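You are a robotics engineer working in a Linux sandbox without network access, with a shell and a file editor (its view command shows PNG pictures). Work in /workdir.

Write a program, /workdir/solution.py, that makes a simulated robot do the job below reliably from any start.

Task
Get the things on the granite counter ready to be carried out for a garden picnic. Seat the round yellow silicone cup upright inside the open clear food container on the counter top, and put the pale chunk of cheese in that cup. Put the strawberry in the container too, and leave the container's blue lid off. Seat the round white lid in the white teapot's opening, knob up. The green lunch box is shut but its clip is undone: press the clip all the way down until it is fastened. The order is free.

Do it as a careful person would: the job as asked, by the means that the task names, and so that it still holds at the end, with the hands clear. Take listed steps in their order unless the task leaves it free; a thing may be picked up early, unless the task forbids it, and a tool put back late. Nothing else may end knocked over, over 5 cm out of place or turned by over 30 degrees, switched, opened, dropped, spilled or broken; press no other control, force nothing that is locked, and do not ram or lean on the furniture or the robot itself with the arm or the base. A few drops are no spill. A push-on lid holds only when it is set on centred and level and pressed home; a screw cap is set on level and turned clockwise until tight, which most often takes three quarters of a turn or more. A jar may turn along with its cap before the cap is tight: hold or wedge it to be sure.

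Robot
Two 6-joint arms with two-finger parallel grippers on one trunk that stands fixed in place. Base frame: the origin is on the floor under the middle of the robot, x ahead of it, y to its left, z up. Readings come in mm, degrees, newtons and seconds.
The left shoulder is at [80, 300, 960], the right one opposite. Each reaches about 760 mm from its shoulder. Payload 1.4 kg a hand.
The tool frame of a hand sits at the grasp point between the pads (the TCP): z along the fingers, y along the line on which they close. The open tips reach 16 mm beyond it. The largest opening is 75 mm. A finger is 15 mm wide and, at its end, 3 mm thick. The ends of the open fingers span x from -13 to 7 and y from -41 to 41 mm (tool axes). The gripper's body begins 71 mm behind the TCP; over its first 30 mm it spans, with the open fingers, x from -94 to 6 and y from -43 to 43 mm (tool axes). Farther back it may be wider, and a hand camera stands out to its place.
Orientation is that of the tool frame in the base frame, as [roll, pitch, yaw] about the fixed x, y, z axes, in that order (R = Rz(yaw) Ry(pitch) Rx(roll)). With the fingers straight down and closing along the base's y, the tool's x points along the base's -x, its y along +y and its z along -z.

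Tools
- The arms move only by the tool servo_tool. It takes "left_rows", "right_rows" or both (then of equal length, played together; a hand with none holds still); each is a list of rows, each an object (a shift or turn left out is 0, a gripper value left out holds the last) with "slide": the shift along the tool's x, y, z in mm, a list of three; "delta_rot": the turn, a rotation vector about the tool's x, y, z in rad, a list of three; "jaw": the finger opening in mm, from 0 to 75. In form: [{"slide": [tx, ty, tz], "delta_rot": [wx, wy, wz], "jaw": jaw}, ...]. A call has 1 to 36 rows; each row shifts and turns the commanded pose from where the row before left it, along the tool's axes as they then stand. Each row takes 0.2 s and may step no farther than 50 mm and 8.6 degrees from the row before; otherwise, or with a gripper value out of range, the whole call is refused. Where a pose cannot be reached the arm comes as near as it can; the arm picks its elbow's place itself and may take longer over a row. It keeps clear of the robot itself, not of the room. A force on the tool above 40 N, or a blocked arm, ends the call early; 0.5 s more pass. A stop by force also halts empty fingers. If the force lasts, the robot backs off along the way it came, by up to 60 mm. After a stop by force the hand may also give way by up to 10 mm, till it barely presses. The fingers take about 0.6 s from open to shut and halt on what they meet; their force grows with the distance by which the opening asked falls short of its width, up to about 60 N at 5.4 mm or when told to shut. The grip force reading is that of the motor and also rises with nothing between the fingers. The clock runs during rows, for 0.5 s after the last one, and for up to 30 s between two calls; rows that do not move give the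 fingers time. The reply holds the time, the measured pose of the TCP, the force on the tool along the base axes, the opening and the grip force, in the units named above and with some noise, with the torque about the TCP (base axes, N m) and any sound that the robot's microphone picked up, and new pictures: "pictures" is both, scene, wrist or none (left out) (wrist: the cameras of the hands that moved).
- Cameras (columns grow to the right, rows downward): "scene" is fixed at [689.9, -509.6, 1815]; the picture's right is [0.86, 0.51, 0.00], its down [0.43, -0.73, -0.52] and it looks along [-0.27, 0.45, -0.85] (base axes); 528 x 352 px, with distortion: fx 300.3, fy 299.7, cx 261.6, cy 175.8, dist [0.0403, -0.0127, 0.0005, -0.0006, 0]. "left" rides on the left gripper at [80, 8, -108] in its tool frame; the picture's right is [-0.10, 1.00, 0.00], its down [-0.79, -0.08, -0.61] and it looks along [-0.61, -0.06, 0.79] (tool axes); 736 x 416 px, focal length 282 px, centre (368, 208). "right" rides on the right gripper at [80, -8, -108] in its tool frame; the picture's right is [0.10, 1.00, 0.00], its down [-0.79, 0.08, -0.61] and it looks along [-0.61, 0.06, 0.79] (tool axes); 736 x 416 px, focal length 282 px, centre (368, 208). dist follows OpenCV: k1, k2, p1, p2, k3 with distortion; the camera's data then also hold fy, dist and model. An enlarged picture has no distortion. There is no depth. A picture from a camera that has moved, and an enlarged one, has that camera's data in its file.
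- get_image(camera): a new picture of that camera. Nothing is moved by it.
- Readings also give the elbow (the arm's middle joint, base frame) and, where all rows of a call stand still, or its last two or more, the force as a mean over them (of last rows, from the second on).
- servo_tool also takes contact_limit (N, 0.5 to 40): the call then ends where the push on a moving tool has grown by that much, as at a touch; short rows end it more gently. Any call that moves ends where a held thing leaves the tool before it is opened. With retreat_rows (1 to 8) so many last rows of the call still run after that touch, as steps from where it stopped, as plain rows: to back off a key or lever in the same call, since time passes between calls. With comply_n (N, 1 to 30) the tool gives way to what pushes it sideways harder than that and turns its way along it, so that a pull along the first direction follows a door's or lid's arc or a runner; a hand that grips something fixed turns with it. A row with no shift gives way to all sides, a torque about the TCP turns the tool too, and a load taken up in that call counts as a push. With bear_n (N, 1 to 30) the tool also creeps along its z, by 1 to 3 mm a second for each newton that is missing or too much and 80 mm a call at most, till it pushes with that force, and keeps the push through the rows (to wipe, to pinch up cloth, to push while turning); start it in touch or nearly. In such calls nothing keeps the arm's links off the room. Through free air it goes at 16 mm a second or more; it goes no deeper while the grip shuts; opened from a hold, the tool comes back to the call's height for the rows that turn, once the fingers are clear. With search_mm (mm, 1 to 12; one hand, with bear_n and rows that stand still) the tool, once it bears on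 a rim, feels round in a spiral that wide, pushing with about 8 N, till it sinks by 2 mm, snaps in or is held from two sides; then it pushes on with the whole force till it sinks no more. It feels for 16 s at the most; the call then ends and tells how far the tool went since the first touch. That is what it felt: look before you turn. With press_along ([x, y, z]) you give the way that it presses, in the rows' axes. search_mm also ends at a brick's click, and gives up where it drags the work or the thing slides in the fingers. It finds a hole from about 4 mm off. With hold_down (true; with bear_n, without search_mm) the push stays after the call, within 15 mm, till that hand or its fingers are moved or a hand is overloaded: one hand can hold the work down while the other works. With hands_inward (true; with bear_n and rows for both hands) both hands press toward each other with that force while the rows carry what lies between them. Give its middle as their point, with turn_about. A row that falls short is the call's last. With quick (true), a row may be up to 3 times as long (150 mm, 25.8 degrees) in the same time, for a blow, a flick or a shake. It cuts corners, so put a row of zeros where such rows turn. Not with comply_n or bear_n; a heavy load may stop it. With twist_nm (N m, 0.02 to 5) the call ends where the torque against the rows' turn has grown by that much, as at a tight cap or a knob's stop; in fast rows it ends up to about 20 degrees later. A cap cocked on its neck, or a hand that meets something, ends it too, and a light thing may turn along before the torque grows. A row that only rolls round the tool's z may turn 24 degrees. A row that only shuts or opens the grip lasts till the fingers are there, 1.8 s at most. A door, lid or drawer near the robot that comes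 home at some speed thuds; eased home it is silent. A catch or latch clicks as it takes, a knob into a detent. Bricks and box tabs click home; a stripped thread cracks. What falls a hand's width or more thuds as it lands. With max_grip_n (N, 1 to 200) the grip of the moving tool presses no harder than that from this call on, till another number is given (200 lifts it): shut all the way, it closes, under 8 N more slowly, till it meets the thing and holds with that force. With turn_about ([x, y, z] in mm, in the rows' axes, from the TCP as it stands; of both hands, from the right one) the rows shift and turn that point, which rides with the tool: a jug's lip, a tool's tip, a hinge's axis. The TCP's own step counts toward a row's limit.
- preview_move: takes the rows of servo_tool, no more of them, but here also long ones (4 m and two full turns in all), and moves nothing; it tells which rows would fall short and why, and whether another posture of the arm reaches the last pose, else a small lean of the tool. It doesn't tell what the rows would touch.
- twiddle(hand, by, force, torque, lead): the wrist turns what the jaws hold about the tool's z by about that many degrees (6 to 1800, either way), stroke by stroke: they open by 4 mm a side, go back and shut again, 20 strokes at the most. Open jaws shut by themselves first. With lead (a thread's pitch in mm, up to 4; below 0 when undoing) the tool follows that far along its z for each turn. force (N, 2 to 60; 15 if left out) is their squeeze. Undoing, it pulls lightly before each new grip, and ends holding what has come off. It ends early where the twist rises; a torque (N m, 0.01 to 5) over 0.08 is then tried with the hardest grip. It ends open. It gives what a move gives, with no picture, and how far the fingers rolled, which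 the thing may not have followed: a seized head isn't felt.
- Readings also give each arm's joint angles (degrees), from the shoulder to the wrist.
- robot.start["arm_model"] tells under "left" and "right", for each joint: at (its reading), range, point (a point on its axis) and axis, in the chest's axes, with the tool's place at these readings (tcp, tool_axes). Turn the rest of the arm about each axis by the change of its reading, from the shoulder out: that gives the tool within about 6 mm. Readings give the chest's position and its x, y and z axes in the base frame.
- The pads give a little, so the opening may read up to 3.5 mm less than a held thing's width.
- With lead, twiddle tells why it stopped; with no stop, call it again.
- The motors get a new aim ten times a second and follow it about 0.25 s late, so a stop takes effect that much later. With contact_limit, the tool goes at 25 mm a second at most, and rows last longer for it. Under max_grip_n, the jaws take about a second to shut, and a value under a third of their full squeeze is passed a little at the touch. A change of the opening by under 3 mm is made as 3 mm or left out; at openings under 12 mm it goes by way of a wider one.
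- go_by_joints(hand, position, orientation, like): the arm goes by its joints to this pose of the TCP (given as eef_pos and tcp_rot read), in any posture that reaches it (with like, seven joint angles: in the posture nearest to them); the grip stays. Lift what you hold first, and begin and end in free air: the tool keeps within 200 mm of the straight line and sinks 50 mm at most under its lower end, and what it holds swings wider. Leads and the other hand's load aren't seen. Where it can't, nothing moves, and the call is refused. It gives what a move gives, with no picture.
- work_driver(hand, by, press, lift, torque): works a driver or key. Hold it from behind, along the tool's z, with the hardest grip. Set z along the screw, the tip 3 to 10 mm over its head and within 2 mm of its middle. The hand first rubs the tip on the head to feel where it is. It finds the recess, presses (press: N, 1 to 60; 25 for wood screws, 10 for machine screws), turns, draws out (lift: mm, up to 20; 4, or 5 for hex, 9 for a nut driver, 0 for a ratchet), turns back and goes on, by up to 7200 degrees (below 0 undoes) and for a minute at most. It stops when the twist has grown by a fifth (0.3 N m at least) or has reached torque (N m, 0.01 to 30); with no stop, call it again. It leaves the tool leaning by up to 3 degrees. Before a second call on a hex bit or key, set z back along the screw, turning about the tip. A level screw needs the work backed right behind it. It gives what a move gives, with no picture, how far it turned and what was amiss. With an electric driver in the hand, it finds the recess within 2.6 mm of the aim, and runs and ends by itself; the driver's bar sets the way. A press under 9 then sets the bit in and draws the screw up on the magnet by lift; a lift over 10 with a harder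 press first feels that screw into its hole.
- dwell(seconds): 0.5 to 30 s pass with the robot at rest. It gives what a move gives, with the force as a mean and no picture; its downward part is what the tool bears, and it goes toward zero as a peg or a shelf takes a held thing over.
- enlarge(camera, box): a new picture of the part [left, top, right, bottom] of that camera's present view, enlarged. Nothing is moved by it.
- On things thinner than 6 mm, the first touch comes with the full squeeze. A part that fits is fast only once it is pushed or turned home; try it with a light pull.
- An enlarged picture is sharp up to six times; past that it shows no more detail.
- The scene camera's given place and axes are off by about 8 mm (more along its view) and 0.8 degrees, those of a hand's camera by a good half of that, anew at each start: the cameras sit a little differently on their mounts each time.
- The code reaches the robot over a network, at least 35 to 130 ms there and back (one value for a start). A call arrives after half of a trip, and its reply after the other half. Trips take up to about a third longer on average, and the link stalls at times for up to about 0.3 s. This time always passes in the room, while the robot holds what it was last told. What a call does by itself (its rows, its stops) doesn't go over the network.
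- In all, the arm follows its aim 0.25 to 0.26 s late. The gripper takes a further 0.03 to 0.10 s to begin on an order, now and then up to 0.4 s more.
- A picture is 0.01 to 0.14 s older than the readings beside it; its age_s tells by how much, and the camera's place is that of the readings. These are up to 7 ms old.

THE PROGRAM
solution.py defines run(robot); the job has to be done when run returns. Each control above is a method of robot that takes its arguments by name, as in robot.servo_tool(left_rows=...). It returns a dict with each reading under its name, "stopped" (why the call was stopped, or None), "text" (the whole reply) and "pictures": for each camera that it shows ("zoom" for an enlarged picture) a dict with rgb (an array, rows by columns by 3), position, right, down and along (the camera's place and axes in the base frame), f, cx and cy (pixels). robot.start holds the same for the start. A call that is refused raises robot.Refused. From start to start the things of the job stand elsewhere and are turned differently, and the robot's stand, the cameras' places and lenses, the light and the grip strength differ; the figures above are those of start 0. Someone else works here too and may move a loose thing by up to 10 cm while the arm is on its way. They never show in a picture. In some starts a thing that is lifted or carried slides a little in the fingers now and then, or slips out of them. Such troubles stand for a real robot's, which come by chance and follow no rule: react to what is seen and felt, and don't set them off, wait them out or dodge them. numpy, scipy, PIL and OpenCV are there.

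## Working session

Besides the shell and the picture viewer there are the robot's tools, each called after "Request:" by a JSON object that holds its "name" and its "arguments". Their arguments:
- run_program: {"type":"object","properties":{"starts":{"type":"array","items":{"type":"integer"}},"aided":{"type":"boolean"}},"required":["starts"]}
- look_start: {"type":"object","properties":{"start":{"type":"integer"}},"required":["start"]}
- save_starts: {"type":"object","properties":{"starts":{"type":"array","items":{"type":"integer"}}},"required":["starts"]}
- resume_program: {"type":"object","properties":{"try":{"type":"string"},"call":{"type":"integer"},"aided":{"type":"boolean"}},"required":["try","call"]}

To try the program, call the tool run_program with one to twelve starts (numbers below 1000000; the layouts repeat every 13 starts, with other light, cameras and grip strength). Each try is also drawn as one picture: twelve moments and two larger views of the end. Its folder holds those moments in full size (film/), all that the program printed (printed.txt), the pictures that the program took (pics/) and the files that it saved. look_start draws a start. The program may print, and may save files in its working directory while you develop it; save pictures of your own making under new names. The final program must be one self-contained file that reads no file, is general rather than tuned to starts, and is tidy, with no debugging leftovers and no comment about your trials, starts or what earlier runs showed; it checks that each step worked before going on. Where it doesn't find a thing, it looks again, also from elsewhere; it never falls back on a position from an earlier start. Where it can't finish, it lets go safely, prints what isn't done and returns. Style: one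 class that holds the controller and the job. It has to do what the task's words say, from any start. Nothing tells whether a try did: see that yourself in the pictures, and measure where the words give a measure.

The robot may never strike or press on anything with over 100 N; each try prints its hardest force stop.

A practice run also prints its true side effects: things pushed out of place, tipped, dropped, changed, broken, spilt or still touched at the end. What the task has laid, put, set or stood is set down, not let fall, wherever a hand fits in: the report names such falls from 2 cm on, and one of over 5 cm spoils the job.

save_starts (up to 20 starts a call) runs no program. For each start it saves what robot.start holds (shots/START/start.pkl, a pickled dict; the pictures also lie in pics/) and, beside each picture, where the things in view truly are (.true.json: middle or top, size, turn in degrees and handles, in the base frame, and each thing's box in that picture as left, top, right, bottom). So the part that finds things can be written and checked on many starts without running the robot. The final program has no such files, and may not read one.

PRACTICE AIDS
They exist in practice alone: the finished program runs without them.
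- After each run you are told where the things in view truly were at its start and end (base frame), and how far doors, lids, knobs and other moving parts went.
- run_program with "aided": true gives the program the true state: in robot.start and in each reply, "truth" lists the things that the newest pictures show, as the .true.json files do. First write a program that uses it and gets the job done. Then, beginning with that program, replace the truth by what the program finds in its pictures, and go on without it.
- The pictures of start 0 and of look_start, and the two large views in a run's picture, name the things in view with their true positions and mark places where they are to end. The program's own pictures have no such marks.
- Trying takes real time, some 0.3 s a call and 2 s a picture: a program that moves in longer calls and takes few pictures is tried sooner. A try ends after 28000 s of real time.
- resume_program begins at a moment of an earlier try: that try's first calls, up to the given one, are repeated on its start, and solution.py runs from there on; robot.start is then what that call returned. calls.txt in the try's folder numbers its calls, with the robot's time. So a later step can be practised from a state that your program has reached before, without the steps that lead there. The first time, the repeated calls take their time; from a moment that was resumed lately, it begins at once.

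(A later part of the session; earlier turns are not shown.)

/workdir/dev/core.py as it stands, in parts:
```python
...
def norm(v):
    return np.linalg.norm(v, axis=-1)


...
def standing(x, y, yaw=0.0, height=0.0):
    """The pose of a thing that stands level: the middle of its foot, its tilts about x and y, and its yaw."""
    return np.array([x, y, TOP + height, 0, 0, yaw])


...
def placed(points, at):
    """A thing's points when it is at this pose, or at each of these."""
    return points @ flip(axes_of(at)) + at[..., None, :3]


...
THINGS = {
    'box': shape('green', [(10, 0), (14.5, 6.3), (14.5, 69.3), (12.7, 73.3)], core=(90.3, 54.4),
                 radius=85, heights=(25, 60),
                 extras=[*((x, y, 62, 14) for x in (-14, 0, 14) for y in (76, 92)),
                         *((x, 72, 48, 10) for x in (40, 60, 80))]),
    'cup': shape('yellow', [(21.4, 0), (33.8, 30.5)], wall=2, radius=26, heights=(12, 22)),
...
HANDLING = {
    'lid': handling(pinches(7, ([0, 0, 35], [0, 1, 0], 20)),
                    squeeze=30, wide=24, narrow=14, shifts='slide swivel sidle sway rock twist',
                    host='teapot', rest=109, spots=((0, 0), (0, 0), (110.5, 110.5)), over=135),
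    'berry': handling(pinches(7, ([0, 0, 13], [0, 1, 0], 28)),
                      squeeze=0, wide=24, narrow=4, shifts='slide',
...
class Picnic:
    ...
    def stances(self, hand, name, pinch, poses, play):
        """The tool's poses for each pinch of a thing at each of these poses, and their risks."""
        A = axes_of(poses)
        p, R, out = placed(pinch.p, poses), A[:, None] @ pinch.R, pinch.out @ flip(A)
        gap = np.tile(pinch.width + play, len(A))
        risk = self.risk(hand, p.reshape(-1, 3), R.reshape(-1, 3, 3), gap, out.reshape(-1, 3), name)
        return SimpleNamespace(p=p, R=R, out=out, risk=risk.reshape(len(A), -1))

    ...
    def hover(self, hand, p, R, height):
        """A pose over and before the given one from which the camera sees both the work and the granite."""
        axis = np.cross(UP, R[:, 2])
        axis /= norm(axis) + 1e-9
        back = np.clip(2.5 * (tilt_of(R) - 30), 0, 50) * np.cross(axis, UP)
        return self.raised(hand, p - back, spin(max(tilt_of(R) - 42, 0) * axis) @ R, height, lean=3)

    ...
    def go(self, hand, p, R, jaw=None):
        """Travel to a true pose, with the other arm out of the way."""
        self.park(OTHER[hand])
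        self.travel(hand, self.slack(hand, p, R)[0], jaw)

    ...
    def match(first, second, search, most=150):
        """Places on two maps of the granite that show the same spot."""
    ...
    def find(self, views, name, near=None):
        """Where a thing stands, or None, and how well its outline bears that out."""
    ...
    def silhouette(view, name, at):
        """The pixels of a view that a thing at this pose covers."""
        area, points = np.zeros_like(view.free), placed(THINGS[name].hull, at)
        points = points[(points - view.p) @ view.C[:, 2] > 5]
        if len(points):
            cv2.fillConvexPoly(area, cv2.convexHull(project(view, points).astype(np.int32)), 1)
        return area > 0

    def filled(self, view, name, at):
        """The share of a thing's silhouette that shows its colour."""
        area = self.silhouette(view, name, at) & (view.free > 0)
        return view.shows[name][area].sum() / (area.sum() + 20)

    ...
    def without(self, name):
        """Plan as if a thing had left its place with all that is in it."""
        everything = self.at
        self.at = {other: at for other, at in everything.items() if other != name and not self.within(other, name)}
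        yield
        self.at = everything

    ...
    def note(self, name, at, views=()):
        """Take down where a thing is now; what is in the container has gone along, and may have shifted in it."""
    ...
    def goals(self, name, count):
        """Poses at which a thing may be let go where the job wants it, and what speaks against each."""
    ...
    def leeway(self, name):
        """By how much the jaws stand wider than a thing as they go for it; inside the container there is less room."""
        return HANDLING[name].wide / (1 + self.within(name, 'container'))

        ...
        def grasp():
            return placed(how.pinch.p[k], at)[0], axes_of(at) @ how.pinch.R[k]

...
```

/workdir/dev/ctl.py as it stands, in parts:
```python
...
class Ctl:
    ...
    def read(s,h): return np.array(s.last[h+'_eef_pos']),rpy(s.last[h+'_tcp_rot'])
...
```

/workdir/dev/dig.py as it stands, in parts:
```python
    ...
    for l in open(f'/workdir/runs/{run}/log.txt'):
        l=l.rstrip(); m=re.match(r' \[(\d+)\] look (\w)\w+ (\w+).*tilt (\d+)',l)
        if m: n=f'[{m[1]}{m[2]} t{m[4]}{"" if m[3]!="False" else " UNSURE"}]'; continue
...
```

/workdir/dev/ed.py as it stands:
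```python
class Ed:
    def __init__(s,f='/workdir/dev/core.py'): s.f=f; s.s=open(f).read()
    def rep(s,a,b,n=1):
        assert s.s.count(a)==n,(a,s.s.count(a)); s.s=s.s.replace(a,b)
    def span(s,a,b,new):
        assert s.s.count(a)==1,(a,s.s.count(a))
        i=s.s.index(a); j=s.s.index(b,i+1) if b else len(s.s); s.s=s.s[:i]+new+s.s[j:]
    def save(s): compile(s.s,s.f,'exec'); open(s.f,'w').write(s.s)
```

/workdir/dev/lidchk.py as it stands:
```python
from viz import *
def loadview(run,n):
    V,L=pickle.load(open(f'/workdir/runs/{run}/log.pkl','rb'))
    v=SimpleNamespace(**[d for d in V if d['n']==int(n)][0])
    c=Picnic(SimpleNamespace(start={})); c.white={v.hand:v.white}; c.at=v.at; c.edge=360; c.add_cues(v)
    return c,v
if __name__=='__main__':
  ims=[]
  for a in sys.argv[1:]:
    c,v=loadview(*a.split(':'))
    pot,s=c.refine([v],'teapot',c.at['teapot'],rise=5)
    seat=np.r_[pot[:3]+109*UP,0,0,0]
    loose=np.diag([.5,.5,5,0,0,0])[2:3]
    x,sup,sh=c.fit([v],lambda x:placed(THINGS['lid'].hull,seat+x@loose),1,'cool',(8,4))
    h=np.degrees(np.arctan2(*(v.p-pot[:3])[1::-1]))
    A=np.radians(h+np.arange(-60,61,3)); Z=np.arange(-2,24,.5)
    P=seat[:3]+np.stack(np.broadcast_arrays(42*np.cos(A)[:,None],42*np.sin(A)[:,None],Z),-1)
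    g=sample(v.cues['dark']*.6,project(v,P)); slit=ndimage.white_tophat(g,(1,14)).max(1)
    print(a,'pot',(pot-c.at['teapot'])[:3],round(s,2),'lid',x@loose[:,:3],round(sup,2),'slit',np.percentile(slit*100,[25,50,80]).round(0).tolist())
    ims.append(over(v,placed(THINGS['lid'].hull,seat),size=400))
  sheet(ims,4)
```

```bash
cd /workdir && cat runs/080_start111/log.txt | cut -c1-200
```

```text
mark surveyed call 32
lid namespace(risk=np.float64(0.5974697349708556), hand='right', pinch=np.int64(22), yaw=np.float64(0.0), goal=array([ 653.3, -265.6, 1024.5,    0. ,   -0. ,    2.6]))
 [34] look right 260 moved [-1.4  0.1 -0.6] at [ 397.  -314.5 1027.7] tilt 41
   take lid [ 457.7 -311.3  934. ] [0. 0. 0.] d [-0.1  0.4  0. ] sup 0.63 fill 0.75 TRUE [ 452. -312.  934.] 179.0 0
 [37] look right 216 moved [-0.3  0.2 -0.4] at [ 448.8 -311.3  982.1] tilt 59
   take lid [ 458.4 -311.1  934. ] [0. 0. 0.] d [0.7 0.2 0. ] sup 0.45 fill 0.30 TRUE [ 452. -312.  934.] 179.0 0
 [41] look right 134 moved [-0.3  0.  -0.3] at [ 452.  -310.1  956.4] tilt 55
   take lid [ 459.4 -311.2  934. ] [0. 0. 0.] d [ 1.  -0.1  0. ] sup 0.35 fill 0.14 TRUE [ 452. -312.  934.] 179.0 0
TROUBLE the lid is not where it was
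 [44] look right 276 moved [ 0.2 -0.2 -0.8] at [ 556.9 -248.5 1052.6] tilt 40
   locate teapot [ 652.9 -265.8  972.9] [  0.   0. 309.] d [-0.4 -0.2  0. ] sup 0.73 TRUE [ 646. -264.  973.] -55.0 0
 [46] look right 158 moved [0.2 0.1 0.6] at [ 383.3 -305.8 1063.7] tilt 30
   locate lid [ 457.8 -311.5  934. ] [0. 0. 0.] d [0.1 0.2 0. ] sup 0.78 TRUE [ 452. -312.  934.] 179.0 0
lid namespace(risk=np.float64(0.5933947634321197), hand='right', pinch=np.int64(23), yaw=np.float64(180.0), goal=array([ 652.9, -265.8, 1024.5,   -0. ,    0. , -177.3]))
 [48] look right 254 moved [-0.   0.2  0.1] at [ 399.6 -311.1 1023.4] tilt 41
   take lid [ 457.8 -311.3  934. ] [  0.   0. 180.] d [-0.1  0.2  0. ] sup 0.65 fill 0.73 TRUE [ 452. -312.  934.] 179.0 0
 [51] look right 229 moved [ 0.2 -0.2 -0.4] at [ 450.7 -312.1  983.3] tilt 59
   take lid [ 458.4 -311.1  934. ] [  0.   0. 180.] d [0.6 0.2 0. ] sup 0.48 fill 0.32 TRUE [ 452. -312.  934.] 179.0 0
 [53] look right 139 moved [0.1 0.  0.3] at [ 451.5 -311.3  956.6] tilt 55
   take lid [ 459.5 -311.3  934. ] [  0.   0. 180.] d [ 1.2 -0.2  0. ] sup 0.37 fill 0.13 TRUE [ 452. -312.  934.] 179.0 0
TROUBLE the lid is not where it was
the lid is not where it was
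```

```bash
cd /workdir/dev && cat > takestat.py <<'E'
import re,glob,numpy as np,collections
rows=[]
for f in sorted(glob.glob('/workdir/runs/0[5-9]*_start*/log.txt')):
    L=open(f).read().split('\n')
    for i,l in enumerate(L):
        m=re.match(r'\s+take (\w+) \[(.*?)\] \[(.*?)\] d \[(.*?)\] sup ([\d.]+) fill ([\d.]+)(?: TRUE \[(.*?)\])?',l)
        if not m: continue
        p=np.array(m[2].split(),float); d=np.array(m[4].split(),float)
        T=None if m[7] is None else np.array(m[7].split(),float)
        off=None if T is None else np.linalg.norm((p-d-T)[:2])
        rows.append((f.split('/')[3],m[1],float(m[5]),float(m[6]),np.linalg.norm(d[:2]),off,L[i+1][:50] if 'TROUBLE' in L[i+1] else '',L[i-1].split('tilt')[-1]))
for name in ('lid','berry','cup','cheese','container'):
    R=[r for r in rows if r[1]==name]
    there=[r for r in R if r[5] is not None and r[5]<14]
    print(name,len(R),'there',len(there),'sup pct',np.percentile([r[2] for r in there],(0,1,5,25,50)).round(2),'fill',np.percentile([r[3] for r in there],(0,1,5,25,50)).round(2))
    for r in R:
        if r[6] or (r[5] or 0)>14 or r[2]<.42: print('   ',r[0],'sup',r[2],'fill',r[3],'d %.1f'%r[4],'off',r[5] and round(r[5]),r[6][8:30],'tilt',r[7])
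E
python3 takestat.py | cut -c1-120
```

```text
lid 128 there 122 sup pct [0.22 0.29 0.4  0.55 0.7 ] fill [0.11 0.13 0.26 0.55 0.78]
    050_start4 sup 0.76 fill 0.89 d 78.8 off 83 the lid is not where i tilt  41
    052_start31 sup 0.6 fill 0.68 d 90.5 off 87 the lid is not where i tilt  41
    057_start47 sup 0.34 fill 0.38 d 2.8 off 5  tilt  60
    061_start56 sup 0.72 fill 0.78 d 83.6 off 84 the lid is not where i tilt  41
    061_start60 sup 0.4 fill 0.74 d 3.5 off 5  tilt  60
    072_start72 sup 0.41 fill 0.27 d 0.5 off 6  tilt  55
    072_start73 sup 0.39 fill 0.88 d 79.4 off 75 the lid is not where i tilt  41
    072_start73 sup 0.22 fill 0.27 d 4.3 off 6 the lid is not where i tilt  59
    072_start73 sup 0.4 fill 0.41 d 3.9 off 6  tilt  59
    078_start81 sup 0.78 fill 0.78 d 53.8 off 53 the lid is not where i tilt  40
    078_start85 sup 0.37 fill 0.27 d 0.8 off 6 the lid is not where i tilt  55
    078_start85 sup 0.4 fill 0.26 d 0.6 off 6  tilt  55
    078_start86 sup 0.28 fill 0.54 d 5.3 off 5  tilt  60
    078_start89 sup 0.58 fill 0.85 d 51.8 off 49 the lid is not where i tilt  41
    080_start111 sup 0.35 fill 0.14 d 1.0 off 6 the lid is not where i tilt  55
    080_start111 sup 0.37 fill 0.13 d 1.2 off 6 the lid is not where i tilt  55
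berry 210 there 210 sup pct [0.49 0.52 0.62 0.88 0.93] fill [0.49 0.51 0.6  0.75 0.84]
cup 325 there 318 sup pct [0.   0.   0.07 0.82 0.88] fill [0.   0.   0.17 0.91 0.93]
    052_start33 sup 0.87 fill 0.97 d 78.3 off 82 the cup is not where i tilt  42
    057_start40 sup 0.77 fill 0.96 d 67.6 off 69 the cup is not where i tilt  47
    057_start47 sup 0.63 fill 0.91 d 94.0 off 96 the cup is not where i tilt  39
    057_start50 sup 0.35 fill 0.93 d 0.3 off 12  tilt  52
    061_start53 sup 0.1 fill 0.51 d 10.7 off 8  tilt  38
    061_start53 sup 0.01 fill 0.14 d 0.0 off 8  tilt  38
    061_start53 sup 0.0 fill 0.0 d 0.0 off 5  tilt  36
    061_start53 sup 0.0 fill 0.18 d 5.7 off 11  tilt  42
    061_start53 sup 0.0 fill 0.0 d 0.0 off 10  tilt  51
    061_start53 sup 0.0 fill 0.0 d 0.0 off 5  tilt  49
    061_start53 sup 0.26 fill 0.53 d 30.1 off 8  tilt  41
    061_start53 sup 0.13 fill 0.28 d 7.7 off 7  tilt  41
    061_start53 sup 0.0 fill 0.03 d 2.9 off 7  tilt  38
    061_start53 sup 0.2 fill 0.39 d 12.8 off 2  tilt  44
    061_start53 sup 0.12 fill 0.12 d 11.0 off 2  tilt  50
    061_start53 sup 0.0 fill 0.0 d 0.0 off 2  tilt  49
    061_start53 sup 0.22 fill 0.57 d 31.8 off 8  tilt  41
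    061_start53 sup 0.08 fill 0.35 d 16.8 off 7  tilt  40
    061_start53 sup 0.0 fill 0.05 d 6.3 off 7  tilt  37
    061_start55 sup 0.0 fill 0.01 d 5.5 off 1  tilt  51
    061_start60 sup 0.96 fill 0.95 d 1.0 off 3 something is in the wa tilt  56
    061_start60 sup 0.14 fill 0.49 d 9.0 off 3  tilt  44
    061_start60 sup 0.0 fill 0.0 d 0.0 off 11  tilt  57
    061_start60 sup 0.0 fill 0.0 d 0.0 off 11  tilt  55
    061_start60 sup 0.0 fill 0.22 d 9.4 off 7  tilt  50
    061_start60 sup 0.0 fill 0.0 d 0.0 off 7  tilt  47
    061_start60 sup 0.35 fill 0.19 d 5.1 off 7 the cup is not where i tilt  47
    061_start62 sup 0.77 fill 0.91 d 71.6 off 69 the cup is not where i tilt  31
    072_start70 sup 0.0 fill 0.01 d 10.2 off 1  tilt  54
    072_start70 sup 0.0 fill 0.0 d 0.0 off 1  tilt  53
    072_start70 sup 0.61 fill 0.8 d 13.1 off 10 the cup is not where i tilt  41
    076_start70 sup 0.0 fill 0.0 d 0.0 off 4  tilt  60
    077_start70 sup 0.29 fill 0.03 d 42.0 off 1  tilt  43
    078_start83 sup 0.88 fill 0.94 d 61.6 off 59 the cup is not where i tilt  39
    078_start84 sup 0.8 fill 0.95 d 86.2 off 85 the cup is not where i tilt  39
    078_start88 sup 0.82 fill 0.91 d 77.5 off 75 the cup is not where i tilt  29
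cheese 165 there 165 sup pct [0.5  0.55 0.59 0.7  0.76] fill [0.   0.01 0.58 0.82 0.89]
container 17 there 17 sup pct [0.39 0.39 0.41 0.53 0.67] fill [0.7  0.71 0.76 0.83 0.91]
    078_start90 sup 0.39 fill 0.95 d 1.1 off 3  tilt  60
```

```bash
cd /workdir/dev && cat viz.py | head -50; ls *.py | tr '\n' ' '
```

```text
from off1 import *
def draw(v,X,im,col=(255,0,255),s=1):
    if ((X-v.p)@v.C[:,2]).min()<10: return
    u=cv2.convexHull(project(v,X).astype(np.float32))[:,0]
    cv2.polylines(im,[(((u+.5)*s-.5)*16).astype(np.int32)],True,col,1,cv2.LINE_AA,4)
def crop(v,X,im,size=360,pad=1.4):
    u=project(v,X); c=(u.min(0)+u.max(0))/2; r=min(np.ptp(u,axis=0).max()/2*pad,330); s=size/2/r
    out=cv2.warpAffine(im,np.array([[s,0,size/2-s*c[0]],[0,s,size/2-s*c[1]]]),(size,size),flags=cv2.INTER_CUBIC)
    return out,lambda P:(project(v,P)-c)*s+size/2
def sheet(ims,cols=4,name='t.png'):
    ims=list(ims)
    while len(ims)%cols: ims.append(ims[0]*0)
    cv2.imwrite('/workdir/dev/'+name,np.vstack([np.hstack(ims[i:i+cols]) for i in range(0,len(ims),cols)])[...,::-1])
def grey(a): return np.dstack([np.clip(a*200+30,0,255).astype(np.uint8)]*3)
def over(v,X,im=None,size=360,pad=1.4,col=(255,0,255)):
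    out,f=crop(v,X,v.rgb if im is None else im,size,pad)
    cv2.polylines(out,[(cv2.convexHull(f(X).astype(np.float32))*16).astype(np.int32)],True,col,1,cv2.LINE_AA,4); return out
ba0.py ba1.py ba2.py berrystat.py bl1.py clipstat.py col.py core.py core_v10.py core_v11.py core_v12.py core_v13.py core_v7.py core_v8.py core_v9.py ctl.py cuechk.py cupchk.py dig.py dq.py drift.py e1.py e10.py e11.py e12.py e13.py e14.py e15.py e16.py e17.py e18.py e19.py e2.py e20.py e21.py e3.py e4.py e5.py e9.py ed.py feel.py fit0.py full_wrapper.py geo.py holdchk.py lab.py lag.py lash.py lead.py lidchk.py lidchk2.py make.py mount.py off1.py pathchk.py plan1.py plan2.py plan3.py plan4.py plan5.py putstat.py reg1.py reg2.py reg3.py reg4.py rel.py rel2.py rel3.py rel4.py replay.py resid.py rows.py rowstat.py showlog.py slit.py solution_051.py solution_v13.py sq.py svy.py t1.py takestat.py tile.py top.py tp.py tr.py v1.py v2.py v3.py v4.py v5.py v6.py viz.py 
```

```bash
cd /workdir/dev && cat off1.py; cat lidchk2.py | head -30; cat replay.py | head -40
```

```text
import sys,glob,pickle,time,json
from core import *
np.set_printoptions(suppress=True,precision=1,linewidth=190)
NAME={'box':'lunch box','cup':'muffin cup','berry':'strawberry','cheese':'parmesan chunk','teapot':'teapot','lid':'teapot lid','container':'food container'}
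def truth(st): return {a['name']:a for a in json.load(open(f'../shots/{st%13}/pics/000_scene.true.json'))['things']}
EDGE={0:360,1:410,2:410,3:310,4:410,5:410,6:360,7:360,8:360,9:410,10:360,11:360,12:510}
def build(st):
    log=pickle.load(open(glob.glob(f'../runs/00[56]_start{st}/log.pkl')[0],'rb'))
    c=Picnic(SimpleNamespace(start=log[0])); V=[]
    for h in SIDE:
        L=[r for r in log[1:] if h in r.get('pictures',{})]
        c.reply=L[0]; c.calibrate(h,[(r['pictures'][h],r[h+'_finger_gap']) for r in L[:2]])
        for r in (L[1:] if len(L)==6 else L[2:7]): c.reply=r; V.append(c.view_of(h,r['pictures'][h]))
    V=c.map_counter(V); c.robot=None
    return c,V
if __name__=='__main__':
  for st in map(int,sys.argv[1:]):
    t=time.time(); c,V=build(st); t1=time.time(); T=truth(st); s=''
    pickle.dump((c,V),open(f'/tmp/sv{st}.pkl','wb'))
    A=[];B=[]
    for n in THINGS:
        at,sup=c.find(V,n)
        if at is None: s+=f' {n} NONE'; continue
        if n=='teapot': at[2]=c.teapot_yaw(V,at)
        c.at[n]=at; tr=T[NAME[n]]; d=at[:2]-tr['centre'][:2]
        if n=='teapot': d-=3.7*turn(2,tr['yaw'])[:2,0]
        if n=='box': d[0]-=3.6
        A.append(d@[1,1j]+np.array(tr['centre'][:2])@[1,1j]);B.append(np.array(tr['centre'][:2])@[1,1j])
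        per=360 if n=='teapot' else 180
        s+=f' {n[:4]} {d[0]:.0f},{d[1]:.0f}'+(f',{(at[2]-tr["yaw"]+per/2)%per-per/2:.0f}°' if n in('box','cheese','teapot','container') else '')+f'({sup:.2f})'
    A,B=np.array(A),np.array(B); k=np.linalg.lstsq(np.c_[B-B.mean(),np.ones(len(B))],A,rcond=None)[0]
    print(st,len(V),f'edge{c.edge-EDGE[st%13]:.0f} sc{100*abs(k[0])-100:.2f}',s,f't {t1-t:.0f}+{time.time()-t1:.0f}',flush=True)
from lidchk import *
KNOB=shape('cool',[(7,31),(9.5,33.5),(9.7,36.5),(8,39),(4,40)]).hull
def fit(c,views,shapes,count,cue,searches):
    x=np.zeros(count)
    for search in searches+(3,):
        lines=[(k,l) for view in views for k,pts in enumerate(shapes(x)) for l in [c.outline(view,pts,cue,search)] if l and l.open.sum()>3]
        def misfit(y):
            P=shapes(y)
            return np.concatenate([((project(n.view,n.spots(P[k]))-n.edge)*n.normal).sum(1)*n.weight for k,n in lines]+[y])
        x=optimize.least_squares(misfit,x,loss='cauchy',f_scale=max(.7,search/4),max_nfev=12).x
    return x,sum((n.weight*n.near*n.open).sum() for k,n in lines)/sum(n.open.sum() for k,n in lines)
ims=[]
for a in sys.argv[1:]:
    run,ns=a.split(':'); V=[]
    for n in ns.split(','):
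        c,v=loadview(run,n); 
        if not V: base=c.at['teapot']
        pot,s=c.refine([v],'teapot',base,rise=5); v.p=v.p-(pot-base)[:3]; V.append(v)
    seat=np.r_[base[:3]+109*UP,0,0,0]; loose=np.diag([3,3,3,5,5,0])[:5]
    x,s=fit(c,V,lambda x:[placed(h,seat+x@loose) for h in (THINGS['lid'].hull,KNOB)],5,'cool',(6,4))
    x0,s0=fit(c,V,lambda x:[placed(h,seat+x@loose) for h in (THINGS['lid'].hull,)],5,'cool',(6,4))
    print(a,'knob',(x@loose)[:5],round(s,2),' plain',(x0@loose)[:5],round(s0,2))
    for v in V[:2]:
        at=seat+x@loose; im,f=crop(v,placed(THINGS['lid'].hull,seat),v.rgb,400,1.4)
        for h in (THINGS['lid'].hull,KNOB): cv2.polylines(im,[(cv2.convexHull(f(placed(h,at)).astype(np.float32))*16).astype(np.int32)],True,(255,0,255),1,cv2.LINE_AA,4)
        ims.append(im)
sheet(ims[:8],4)
from viz import *
from PIL import Image
import re
class Replay:
    Refused=KeyError
    def __init__(s,run):
        s.L=pickle.load(open(f'/workdir/runs/{run}/log.pkl','rb'))[1]; s.i=0
        s.P=[f for f in sorted(glob.glob(f'/workdir/runs/{run}/pics/*.png')) if '/000_' not in f]; s.start=s.L[0][3]
    def servo_tool(s,**k):
        r=s.L[s.i]; s.i+=1; assert r[1]=='servo_tool',r[:2]; return r[3]
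    def get_image(s,camera):
        r=s.L[s.i]; s.i+=1; assert r[1]=='get_image'; f=s.P.pop(0); j=json.load(open(f[:-3]+'json')); j['rgb']=np.array(Image.open(f))[...,:3]
        return {'pictures':{camera:j}}
def survey_views(run):
    c=Picnic(Replay(run)); out=[]
    class Stop(Exception): pass
    def mc(views): out.extend(views); raise Stop
    c.map_counter=mc
    try: c.survey()
    except Stop: pass
    del c.map_counter; return c,out
if __name__=='__main__':
    c,V=survey_views(sys.argv[1]); c.knit(V); ims=[]
    for v in V[5:]:
        im=v.rgb.copy()
        for u in v.granite: cv2.circle(im,tuple(u.astype(int).tolist()),2,(255,0,255),-1)
        print(len(v.granite)); ims.append(cv2.resize(im,None,fx=.7,fy=.7,interpolation=cv2.INTER_AREA))
    sheet(ims,3)
```

```bash
cd /workdir/dev && head -20 lidchk.py && cat > conf1.py <<'E'
from lidchk import loadview
from viz import *
import re
res={}
for f in sorted(glob.glob('/workdir/runs/078_start8[0-6]/log.txt')+glob.glob('/workdir/runs/080_*/log.txt')+glob.glob('/workdir/runs/072_start7[23]/log.txt')):
    run=f.split('/')[3]; L=open(f).read().split('\n')
    for i,l in enumerate(L):
        m=re.match(r'\s+take lid \[(.*?)\]',l)
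        if not m: continue
        n=re.search(r'\[(\d+)\] look',L[i-1])[1]; c,v=loadview(run,n); c.edge=360
        p=np.array(m[1].split(),float); s=''
        for d in ((0,0),(0,25),(25,0),(0,95),(0,-95),(95,0)):
            at=standing(p[0]+d[0],p[1]+d[1]); seen,sup=c.find([v],'lid',at)
            s+=f' | {sup:.2f} {norm(seen[:2]-at[:2]):3.0f} f{c.filled(v,"lid",at):.2f}'
            area=c.silhouette(v,'lid',at)&(v.free>0); s+=f' g{v.shows["teapot"][area].sum()/(area.sum()+20):.2f}'
        print(run[4:],n,s,flush=True)
E
python3 conf1.py
```

```text
from viz import *
def loadview(run,n):
    V,L=pickle.load(open(f'/workdir/runs/{run}/log.pkl','rb'))
    v=SimpleNamespace(**[d for d in V if d['n']==int(n)][0])
    c=Picnic(SimpleNamespace(start={})); c.white={v.hand:v.white}; c.at=v.at; c.edge=360; c.add_cues(v)
    return c,v
if __name__=='__main__':
  ims=[]
  for a in sys.argv[1:]:
    c,v=loadview(*a.split(':'))
    pot,s=c.refine([v],'teapot',c.at['teapot'],rise=5)
    seat=np.r_[pot[:3]+109*UP,0,0,0]
    loose=np.diag([.5,.5,5,0,0,0])[2:3]
    x,sup,sh=c.fit([v],lambda x:placed(THINGS['lid'].hull,seat+x@loose),1,'cool',(8,4))
    h=np.degrees(np.arctan2(*(v.p-pot[:3])[1::-1]))
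    A=np.radians(h+np.arange(-60,61,3)); Z=np.arange(-2,24,.5)
    P=seat[:3]+np.stack(np.broadcast_arrays(42*np.cos(A)[:,None],42*np.sin(A)[:,None],Z),-1)
    g=sample(v.cues['dark']*.6,project(v,P)); slit=ndimage.white_tophat(g,(1,14)).max(1)
    print(a,'pot',(pot-c.at['teapot'])[:3],round(s,2),'lid',x@loose[:,:3],round(sup,2),'slit',np.percentile(slit*100,[25,50,80]).round(0).tolist())
    ims.append(over(v,placed(THINGS['lid'].hull,seat),size=400))
start72 34  | 0.68   0 f0.82 g0.88 | 0.61  25 f0.53 g0.57 | 0.61  25 f0.68 g0.73 | 0.61  95 f0.07 g0.07 | 0.61  95 f0.81 g0.82 | 0.61  95 f0.11 g0.12
start72 37  | 0.56   0 f0.54 g0.82 | 0.46  25 f0.35 g0.60 | 0.56  25 f0.58 g0.85 | 0.46  95 f0.05 g0.12 | 0.46  95 f0.00 g0.01 | 0.46  95 f0.21 g0.52
start72 41  | 0.42   0 f0.27 g0.74 | 0.32  25 f0.16 g0.59 | 0.42  25 f0.33 g0.89 | 0.32  95 f0.11 g0.28 | 0.32  95 f0.00 g0.01 | 0.32  95 f0.15 g0.69
start73 34  | 0.51   0 f0.87 g0.91 | 0.52  25 f0.54 g0.57 | 0.39  25 f0.71 g0.74 | 0.39  95 f0.00 g0.00 | 0.39  95 f0.84 g0.85 | 0.39  95 f0.05 g0.06
start73 40  | 0.87   0 f0.89 g0.94 | 0.78  25 f0.58 g0.62 | 0.78  25 f0.76 g0.80 | 0.78  95 f0.01 g0.02 | 0.78  95 f0.67 g0.68 | 0.78  95 f0.14 g0.17
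start73 46  | 0.21   1 f0.27 g0.66 | 0.11  20 f0.17 g0.58 | 0.19  24 f0.33 g0.81 | 0.32  18 f0.04 g0.10 | 0.10  75 f0.34 g0.64 | 0.12  63 f0.41 g0.99
start73 53  | 0.87   0 f0.87 g0.92 | 0.78  25 f0.54 g0.57 | 0.78  25 f0.75 g0.78 | 0.78  95 f0.01 g0.02 | 0.78  95 f0.86 g0.87 | 0.78  95 f0.13 g0.15
start73 57  | 0.38   0 f0.41 g0.71 | 0.30  25 f0.27 g0.62 | 0.40  25 f0.51 g0.86 | 0.31  24 f0.08 g0.20 | 0.30  95 f0.35 g0.68 | 0.30  95 f0.56 g0.99
start80 34  | 0.59   0 f0.78 g0.85 | 0.54  25 f0.47 g0.50 | 0.54  25 f0.62 g0.69 | 0.54  95 f0.01 g0.01 | 0.54  95 f0.10 g0.16 | 0.54  95 f0.02 g0.02
start81 36  | 0.86   0 f0.78 g0.89 | 0.78  25 f0.55 g0.59 | 0.78  25 f0.71 g0.78 | 0.78  95 f0.01 g0.01 | 0.78  95 f0.00 g0.00 | 0.78  95 f0.17 g0.23
start81 44  | 0.85   0 f0.81 g0.94 | 0.76  25 f0.58 g0.63 | 0.76  25 f0.68 g0.80 | 0.76  95 f0.05 g0.05 | 0.76  95 f0.06 g0.16 | 0.76  95 f0.15 g0.24
start81 47  | 0.76   0 f0.54 g0.83 | 0.67  25 f0.46 g0.62 | 0.77  25 f0.63 g0.90 | 0.67  95 f0.13 g0.23 | 0.67  95 f0.00 g0.01 | 0.67  95 f0.27 g0.64
start81 51  | 0.56   0 f0.45 g0.76 | 0.45  25 f0.52 g0.74 | 0.56  25 f0.59 g0.92 | 0.45  95 f0.42 g0.54 | 0.45  95 f0.00 g0.01 | 0.45  95 f0.51 g0.90
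start82 34  | 0.79   0 f0.86 g0.93 | 0.72  25 f0.63 g0.70 | 0.72  25 f0.72 g0.78 | 0.72  95 f0.38 g0.41 | 0.72  95 f0.01 g0.01 | 0.72  95 f0.10 g0.12
start83 34  | 0.88   0 f0.86 g0.94 | 0.81  25 f0.63 g0.67 | 0.81  25 f0.69 g0.80 | 0.81  95 f0.04 g0.04 | 0.81  95 f0.01 g0.10 | 0.81  95 f0.04 g0.22
start83 37  | 0.78   0 f0.81 g0.96 | 0.75  25 f0.62 g0.68 | 0.83  25 f0.68 g0.88 | 0.75  95 f0.08 g0.13 | 0.75  95 f0.01 g0.13 | 0.75  95 f0.12 g0.45
start83 39  | 0.69   0 f0.51 g0.83 | 0.57  25 f0.51 g0.69 | 0.57  25 f0.53 g0.89 | 0.57  95 f0.20 g0.36 | 0.57  95 f0.00 g0.03 | 0.57  95 f0.17 g0.51
start84 34  | 0.84   0 f0.88 g0.93 | 0.74  25 f0.62 g0.65 | 0.74  25 f0.75 g0.78 | 0.74  95 f0.14 g0.22 | 0.74  95 f0.01 g0.03 | 0.74  95 f0.12 g0.12
start84 41  | 0.54   0 f0.42 g0.72 | 0.42  25 f0.37 g0.66 | 0.50  24 f0.50 g0.81 | 0.42  95 f0.32 g0.43 | 0.42  95 f0.18 g0.32 | 0.42  95 f0.61 g0.96
start85 34  | 0.68   0 f0.79 g0.89 | 0.61  25 f0.53 g0.59 | 0.61  25 f0.64 g0.75 | 0.61  95 f0.00 g0.00 | 0.61  95 f0.22 g0.36 | 0.61  95 f0.10 g0.15
start85 37  | 0.57   0 f0.60 g0.83 | 0.46  25 f0.45 g0.62 | 0.58  25 f0.63 g0.85 | 0.46  95 f0.07 g0.12 | 0.46  95 f0.00 g0.00 | 0.46  95 f0.22 g0.51
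start85 42  | 0.36   0 f0.27 g0.72 | 0.29  25 f0.21 g0.58 | 0.37  25 f0.33 g0.88 | 0.29  95 f0.17 g0.29 | 0.29  95 f0.00 g0.01 | 0.29  95 f0.11 g0.66
start85 49  | 0.64   0 f0.79 g0.89 | 0.55  25 f0.54 g0.60 | 0.55  25 f0.65 g0.75 | 0.55  95 f0.03 g0.03 | 0.55  95 f0.21 g0.34 | 0.55  95 f0.11 g0.15
start85 52  | 0.55   0 f0.55 g0.82 | 0.45  25 f0.41 g0.61 | 0.45  25 f0.59 g0.85 | 0.45  95 f0.08 g0.14 | 0.45  95 f0.00 g0.00 | 0.45  95 f0.20 g0.51
start85 56  | 0.38   0 f0.26 g0.72 | 0.29  25 f0.20 g0.57 | 0.38  25 f0.32 g0.89 | 0.29  95 f0.17 g0.29 | 0.29  95 f0.00 g0.01 | 0.29  95 f0.11 g0.67
start85 67  | 0.55   0 f0.74 g0.77 | 0.44  25 f0.48 g0.49 | 0.44  25 f0.61 g0.62 | 0.44  95 f0.00 g0.00 | 0.44  95 f0.05 g0.10 | 0.44  95 f0.10 g0.10
start85 70  | 0.61   0 f0.66 g0.76 | 0.51  25 f0.41 g0.45 | 0.51  25 f0.69 g0.72 | 0.51  95 f0.00 g0.01 | 0.51  95 f0.00 g0.00 | 0.51  95 f0.34 g0.43
start85 72  | 0.50   0 f0.60 g0.78 | 0.40  25 f0.39 g0.53 | 0.51  25 f0.76 g0.86 | 0.40  95 f0.03 g0.08 | 0.40  95 f0.00 g0.00 | 0.40  95 f0.43 g0.65
start86 34  | 0.76   0 f0.90 g0.94 | 0.67  25 f0.58 g0.62 | 0.67  25 f0.78 g0.83 | 0.67  95 f0.02 g0.05 | 0.67  95 f0.41 g0.44 | 0.67  95 f0.14 g0.33
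start86 40  | 0.30   0 f0.55 g0.79 | 0.19  25 f0.35 g0.56 | 0.30  25 f0.70 g0.89 | 0.26  44 f0.00 g0.00 | 0.19  95 f0.14 g0.24 | 0.19  95 f0.85 g0.99
start111 34  | 0.64   0 f0.75 g0.90 | 0.53  25 f0.47 g0.61 | 0.53  25 f0.69 g0.86 | 0.53  95 f0.04 g0.06 | 0.53  95 f0.84 g0.84 | 0.53  95 f0.15 g0.46
start111 37  | 0.46   0 f0.30 g0.68 | 0.37  25 f0.11 g0.46 | 0.43  25 f0.38 g0.81 | 0.37  95 f0.03 g0.13 | 0.37  95 f0.00 g0.00 | 0.37  95 f0.22 g0.46
start111 41  | 0.34   0 f0.14 g0.48 | 0.23  25 f0.01 g0.29 | 0.23  25 f0.18 g0.65 | 0.23  95 f0.02 g0.08 | 0.23  95 f0.00 g0.00 | 0.23  95 f0.14 g0.54
start111 48  | 0.64   0 f0.74 g0.89 | 0.53  25 f0.46 g0.60 | 0.53  25 f0.68 g0.84 | 0.53  95 f0.04 g0.06 | 0.53  95 f0.80 g0.80 | 0.53  95 f0.14 g0.43
start111 51  | 0.48   0 f0.32 g0.70 | 0.38  25 f0.13 g0.47 | 0.38  25 f0.40 g0.81 | 0.38  95 f0.03 g0.13 | 0.38  95 f0.00 g0.00 | 0.38  95 f0.21 g0.46
start111 53  | 0.37   0 f0.13 g0.49 | 0.26  25 f0.01 g0.30 | 0.26  25 f0.17 g0.66 | 0.26  95 f0.01 g0.06 | 0.26  95 f0.00 g0.00 | 0.26  95 f0.12 g0.56
```

```bash
cd /workdir/dev && cat > /tmp/p1.py <<'E'
from ed import Ed
e=Ed()
e.rep('''        if support > .4 and norm(seen[:2] - at[:2]) < trust:
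            return seen
        if support > .5 and view.sure and norm(seen[:2] - at[:2]) < 12:
            return seen
        hidden = self.hidden(view, name, placed(THINGS[name].rough, at)).mean() > .4
        if support > .5 and view.sure or not hidden and self.filled(view, name, at) < .3:
''','''        shift, clearly = norm(seen[:2] - at[:2]), support > .5 and view.sure
        if support > .4 and shift < trust or clearly and shift < 12:
            return seen
        hidden = self.hidden(view, name, placed(THINGS[name].rough, at)).mean() > .4
        if clearly or not hidden and self.filled(view, name, at) + support * (shift < trust) < .3:
''')
e.rep('''        self.doubted = set()
''','''        self.doubted = set()
        self.tried = {name: [] for name in HANDLING}
''')
e.rep('''        """The least risky hand and pinch to take a thing to one of these goals."""''',
'''        """The least risky hand and pinch to take a thing to one of these goals, unlike those tried in vain."""''')
e.rep('''            take = self.stances(hand, name, how.pinch, takes, self.leeway(name)).risk
            with self.without(name):''','''            stances = self.stances(hand, name, how.pinch, takes, self.leeway(name))
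            take = stances.risk + sum(np.exp(((stances.R * R).sum((2, 3)) - 3) / .15) for R in self.tried[name])
            with self.without(name):''')
e.rep('''        self.go(hand, *self.hover(hand, *grasp(), 70), width + self.leeway(name))
''','''        self.tried[name].append(grasp()[1])
        self.go(hand, *self.hover(hand, *grasp(), 70), width + self.leeway(name))
''')
e.rep('''        self.held = None
        self.note(held.name, standing(*at[[0, 1, 5]], height))
''','''        self.held, self.tried[held.name] = None, []
        self.note(held.name, standing(*at[[0, 1, 5]], height))
''')
e.save()
E
PYTHONPATH=. python3 /tmp/p1.py; grep -l "TRUE.* 6[0-9]$" ../runs/*/log.txt; grep -h "TROUBLE" ../runs/0[5-7]*/log.txt | sort | uniq -c | sort -rn | cut -c1-150
```

```text
../runs/061_start53/log.txt
../runs/061_start56/log.txt
../runs/061_start60/log.txt
../runs/072_start67/log.txt
     17 TROUBLE the cup was not found
      9 TROUBLE the cup is not where it was
      8 TROUBLE the lid is not where it was
      8 TROUBLE it did not click
      6 TROUBLE the cup did not stay where it was put
      5 TROUBLE the lid did not stay where it was put
      5 TROUBLE the fingers missed the cup
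      3 TROUBLE there is no room to move the container
      3 TROUBLE the fingers missed the berry
      3 TROUBLE the berry slipped out of the fingers
      2 TROUBLE the fingers missed the lid
      2 TROUBLE the container was not found
      2 TROUBLE the cheese cannot be reached
      1 TROUBLE the fingers missed the cheese
      1 TROUBLE stopped in row 7 (right hand): the held thing left the tool; the commanded pose is now the measured one
      1 TROUBLE stopped in row 6 (right hand): the held thing left the tool; the commanded pose is now the measured one
      1 TROUBLE stopped in row 6 (left hand): the held thing left the tool; the commanded pose is now the measured one
      1 TROUBLE stopped in row 5 (right hand): the held thing left the tool; the commanded pose is now the measured one
      1 TROUBLE stopped in row 5 (left hand): the held thing left the tool; the commanded pose is now the measured one
      1 TROUBLE something is in the way of the cup
      1 TROUBLE row 8 steps farther than a row can; nothing moved
```

```bash
cd /workdir; grep -n "TROUBLE\|mark\|cup" runs/072_start67/log.txt | cut -c1-190 | head -50
```

```text
1:mark surveyed call 32
2:{'box': array([630.3, 262.2,  90.3]), 'cup': array([481.9, 163.9,   0. ]), 'berry': array([561.1,  66. ,   0. ]), 'cheese': array([ 438.3, -100.1,  100.4]), 'teapot': array([ 757.4, -236.5
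27:mark lid call 63
57:mark berry call 116
58:cup namespace(risk=np.float64(4.061077453699291), hand='right', pinch=np.int64(15), yaw=np.float64(270.0), goal=array([563. , -29.1, 930.2,  -4.7,   3.6, -94.5]))
60:   take cup [482.3 163.6 929.2] [  0.   0. 270.] d [ 0.4 -0.4  0. ] sup 0.89 fill 0.93 TRUE [481. 166. 930.] -85.0 0
62:   take cup [482.1 163.6 929.2] [  0.   0. 270.] d [-0.1  0.1  0. ] sup 0.80 fill 0.95 TRUE [481. 166. 930.] -85.0 0
64:   take cup [482.2 163.6 929.2] [  0.   0. 270.] d [ 0. -0.  0.] sup 0.84 fill 0.95 TRUE [481. 166. 930.] -85.0 0
65:   shut cup gap 4.8 6.9 TRUE [483. 164. 932.] -88.0 2
68:   in hand cup [480.  162.6 975.7] [  2.7  -0.2 -88.7] d [-2.1 -1.8  4. ] sup 0.68 fill 0.71 gap 5.1 7.1 TRUE [482. 164. 974.] -87.0 4
72:   in hand cup [ 531.8  -37.8 1027.3] [   0.2   -0.6 -100.2] d [ 0.4 -0.4  0.7] sup 0.79 fill 0.66 gap 5.1 7.8 TRUE [ 533.  -37. 1025.] -99.0 1
76:   in hand cup [ 573.6  -25.8 1009.6] [  1.   -2.5 -99.3] d [ 0.   0.1 -0.3] sup 0.84 fill 0.67 gap 5.1 7.1 TRUE [ 575.  -26. 1007.] -98.0 3
80:   in hand cup [575.3 -24.8 970.7] [ -0.2   2.4 -98.6] d [-1.   0.2 -0. ] sup 0.75 fill 0.67 gap 5.1 7.8 TRUE [577. -25. 969.] -98.0 1
82:   down cup [575.9 -25.6 943.8] [ -1.7   3.  -99.7] d [ 0.5 -0.1  0.3] sup 0.00 gap 5.1 7.7 TRUE [577. -26. 941.] -99.0 2
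85:   check cup [577.4 -31.2 933.2] [  0.    0.  -97.9] d [ 3.1 -2.5  0. ] sup 0.80 fill 0.90 TRUE [575. -29. 934.] -96.0 0
86:   check free cup [580.4 -31.4 927.9] [ -0.9  -1.5 -97.9] d [ 6.5 -2.9 -5.4] sup 0.93 TRUE [575. -29. 934.] -96.0 0
87:mark cup call 152
116:mark cheese call 183
```

```bash
cd /workdir && grep -H "left the tool\|slipped\|thud" runs/0[5-8]*/log.txt | cut -c1-170; ls -d runs/0[5-7]*_start*/log.txt | wc -l; grep -H "TRUE.* 6[0-9]$" runs/072_start67/log.txt runs/061_start56/log.txt| cut -c1-190 | head
```

```text
runs/061_start58/log.txt: [82] !! stopped in row 3 (left hand): the held thing left the tool; the commanded pose is now the measured one ['stopped in row 3 (left hand): t
runs/061_start59/log.txt: [87] !! stopped in row 2 (right hand): the held thing left the tool; the commanded pose is now the measured one ['stopped in row 2 (right hand):
runs/061_start60/log.txt: [87] !! stopped in row 1 (right hand): the held thing left the tool; the commanded pose is now the measured one ['stopped in row 1 (right hand):
runs/061_start61/log.txt:TROUBLE the berry slipped out of the fingers
runs/061_start61/log.txt:TROUBLE the berry slipped out of the fingers
runs/061_start61/log.txt:TROUBLE the berry slipped out of the fingers
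runs/061_start61/log.txt:Not done: the berry is not in the container (the berry slipped out of the fingers).
runs/061_start65/log.txt: [73] !! stopped in row 2 (left hand): the held thing left the tool; the commanded pose is now the measured one ['stopped in row 2 (left hand): t
runs/061_start77/log.txt: [92] !! stopped in row 3 (left hand): the held thing left the tool; the commanded pose is now the measured one ['stopped in row 3 (left hand): t
runs/072_start68/log.txt: [46] !! stopped in row 6 (right hand): the held thing left the tool; the commanded pose is now the measured one [0.8 0.3 1.7]
runs/072_start68/log.txt:TROUBLE stopped in row 6 (right hand): the held thing left the tool; the commanded pose is now the measured one
runs/072_start74/log.txt: [159] !! stopped in row 5 (right hand): the held thing left the tool; the commanded pose is now the measured one [-3.8 -1.4 -1.5]
runs/072_start74/log.txt:TROUBLE stopped in row 5 (right hand): the held thing left the tool; the commanded pose is now the measured one
runs/076_start70/log.txt: [173] !! stopped in row 6 (left hand): the held thing left the tool; the commanded pose is now the measured one [-2.7  1.6 -0.8]
runs/076_start70/log.txt:TROUBLE stopped in row 6 (left hand): the held thing left the tool; the commanded pose is now the measured one
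runs/078_start84/log.txt: [168] !! stopped in row 5 (left hand): the held thing left the tool; the commanded pose is now the measured one [ 1.2 -2.1  0.4]
runs/078_start84/log.txt:TROUBLE stopped in row 5 (left hand): the held thing left the tool; the commanded pose is now the measured one
runs/078_start85/log.txt: [61] !! stopped in row 7 (right hand): the held thing left the tool; the commanded pose is now the measured one [ 0.  -0.1  0.2]
runs/078_start85/log.txt:TROUBLE stopped in row 7 (right hand): the held thing left the tool; the commanded pose is now the measured one
61
runs/072_start67/log.txt:   check cheese [577.4 -30.6 949. ] [ 0.   0.  97.9] d [-1.3  0.5  0. ] sup 0.00 fill 0.85 TRUE [579. -28. 944.] -71.0 61
runs/061_start56/log.txt:   check cup [615.6 -58.6 933.2] [  0.    0.  -75.9] d [7.3 4.9 0. ] sup 0.45 fill 0.77 TRUE [611. -50. 944.] 123.0 69
runs/061_start56/log.txt:   check free cup [613.5 -52.  936.1] [-29.8  -2.3 -75.9] d [5.7 3.9 4.9] sup 0.63 TRUE [611. -50. 944.] 123.0 69
runs/061_start56/log.txt:   check cup [615.7 -59.3 933.2] [  0.   0. -76.] d [ 1.6  0.4 -4.9] sup 0.44 fill 0.76 TRUE [611. -50. 944.] 123.0 69
runs/061_start56/log.txt:   check free cup [612.5 -52.4 940.7] [-32.3   8.9 -76. ] d [-3.9 -0.7  5.1] sup 0.57 TRUE [611. -50. 944.] 123.0 69
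runs/061_start56/log.txt:   check cup [615.7 -59.3 933.2] [  0.    0.  -76.2] d [ 1.4  0.4 -4.9] sup 0.32 fill 0.56 TRUE [611. -50. 944.] 123.0 69
runs/061_start56/log.txt:   check free cup [610.1 -62.6 942.2] [  0.7   6.1 -76.2] d [-5.9 -2.7  4.1] sup 0.39 TRUE [611. -50. 944.] 123.0 69
runs/061_start56/log.txt:   check cup [615.8 -59.1 933.2] [  0.    0.  -75.9] d [ 1.4  0.8 -4.9] sup 0.28 fill 0.87 TRUE [611. -50. 944.] 123.0 69
runs/061_start56/log.txt:   check free cup [609.6 -62.6 943.2] [ -0.5   6.8 -75.9] d [-6.5 -2.8  5.2] sup 0.44 TRUE [611. -50. 944.] 123.0 69
runs/061_start56/log.txt:   locate cup [618.  -57.  933.2] [  0.    0.  -75.9] d [ 3.7  2.9 -4.9] sup 0.44 TRUE [611. -50. 944.] 123.0 69
```

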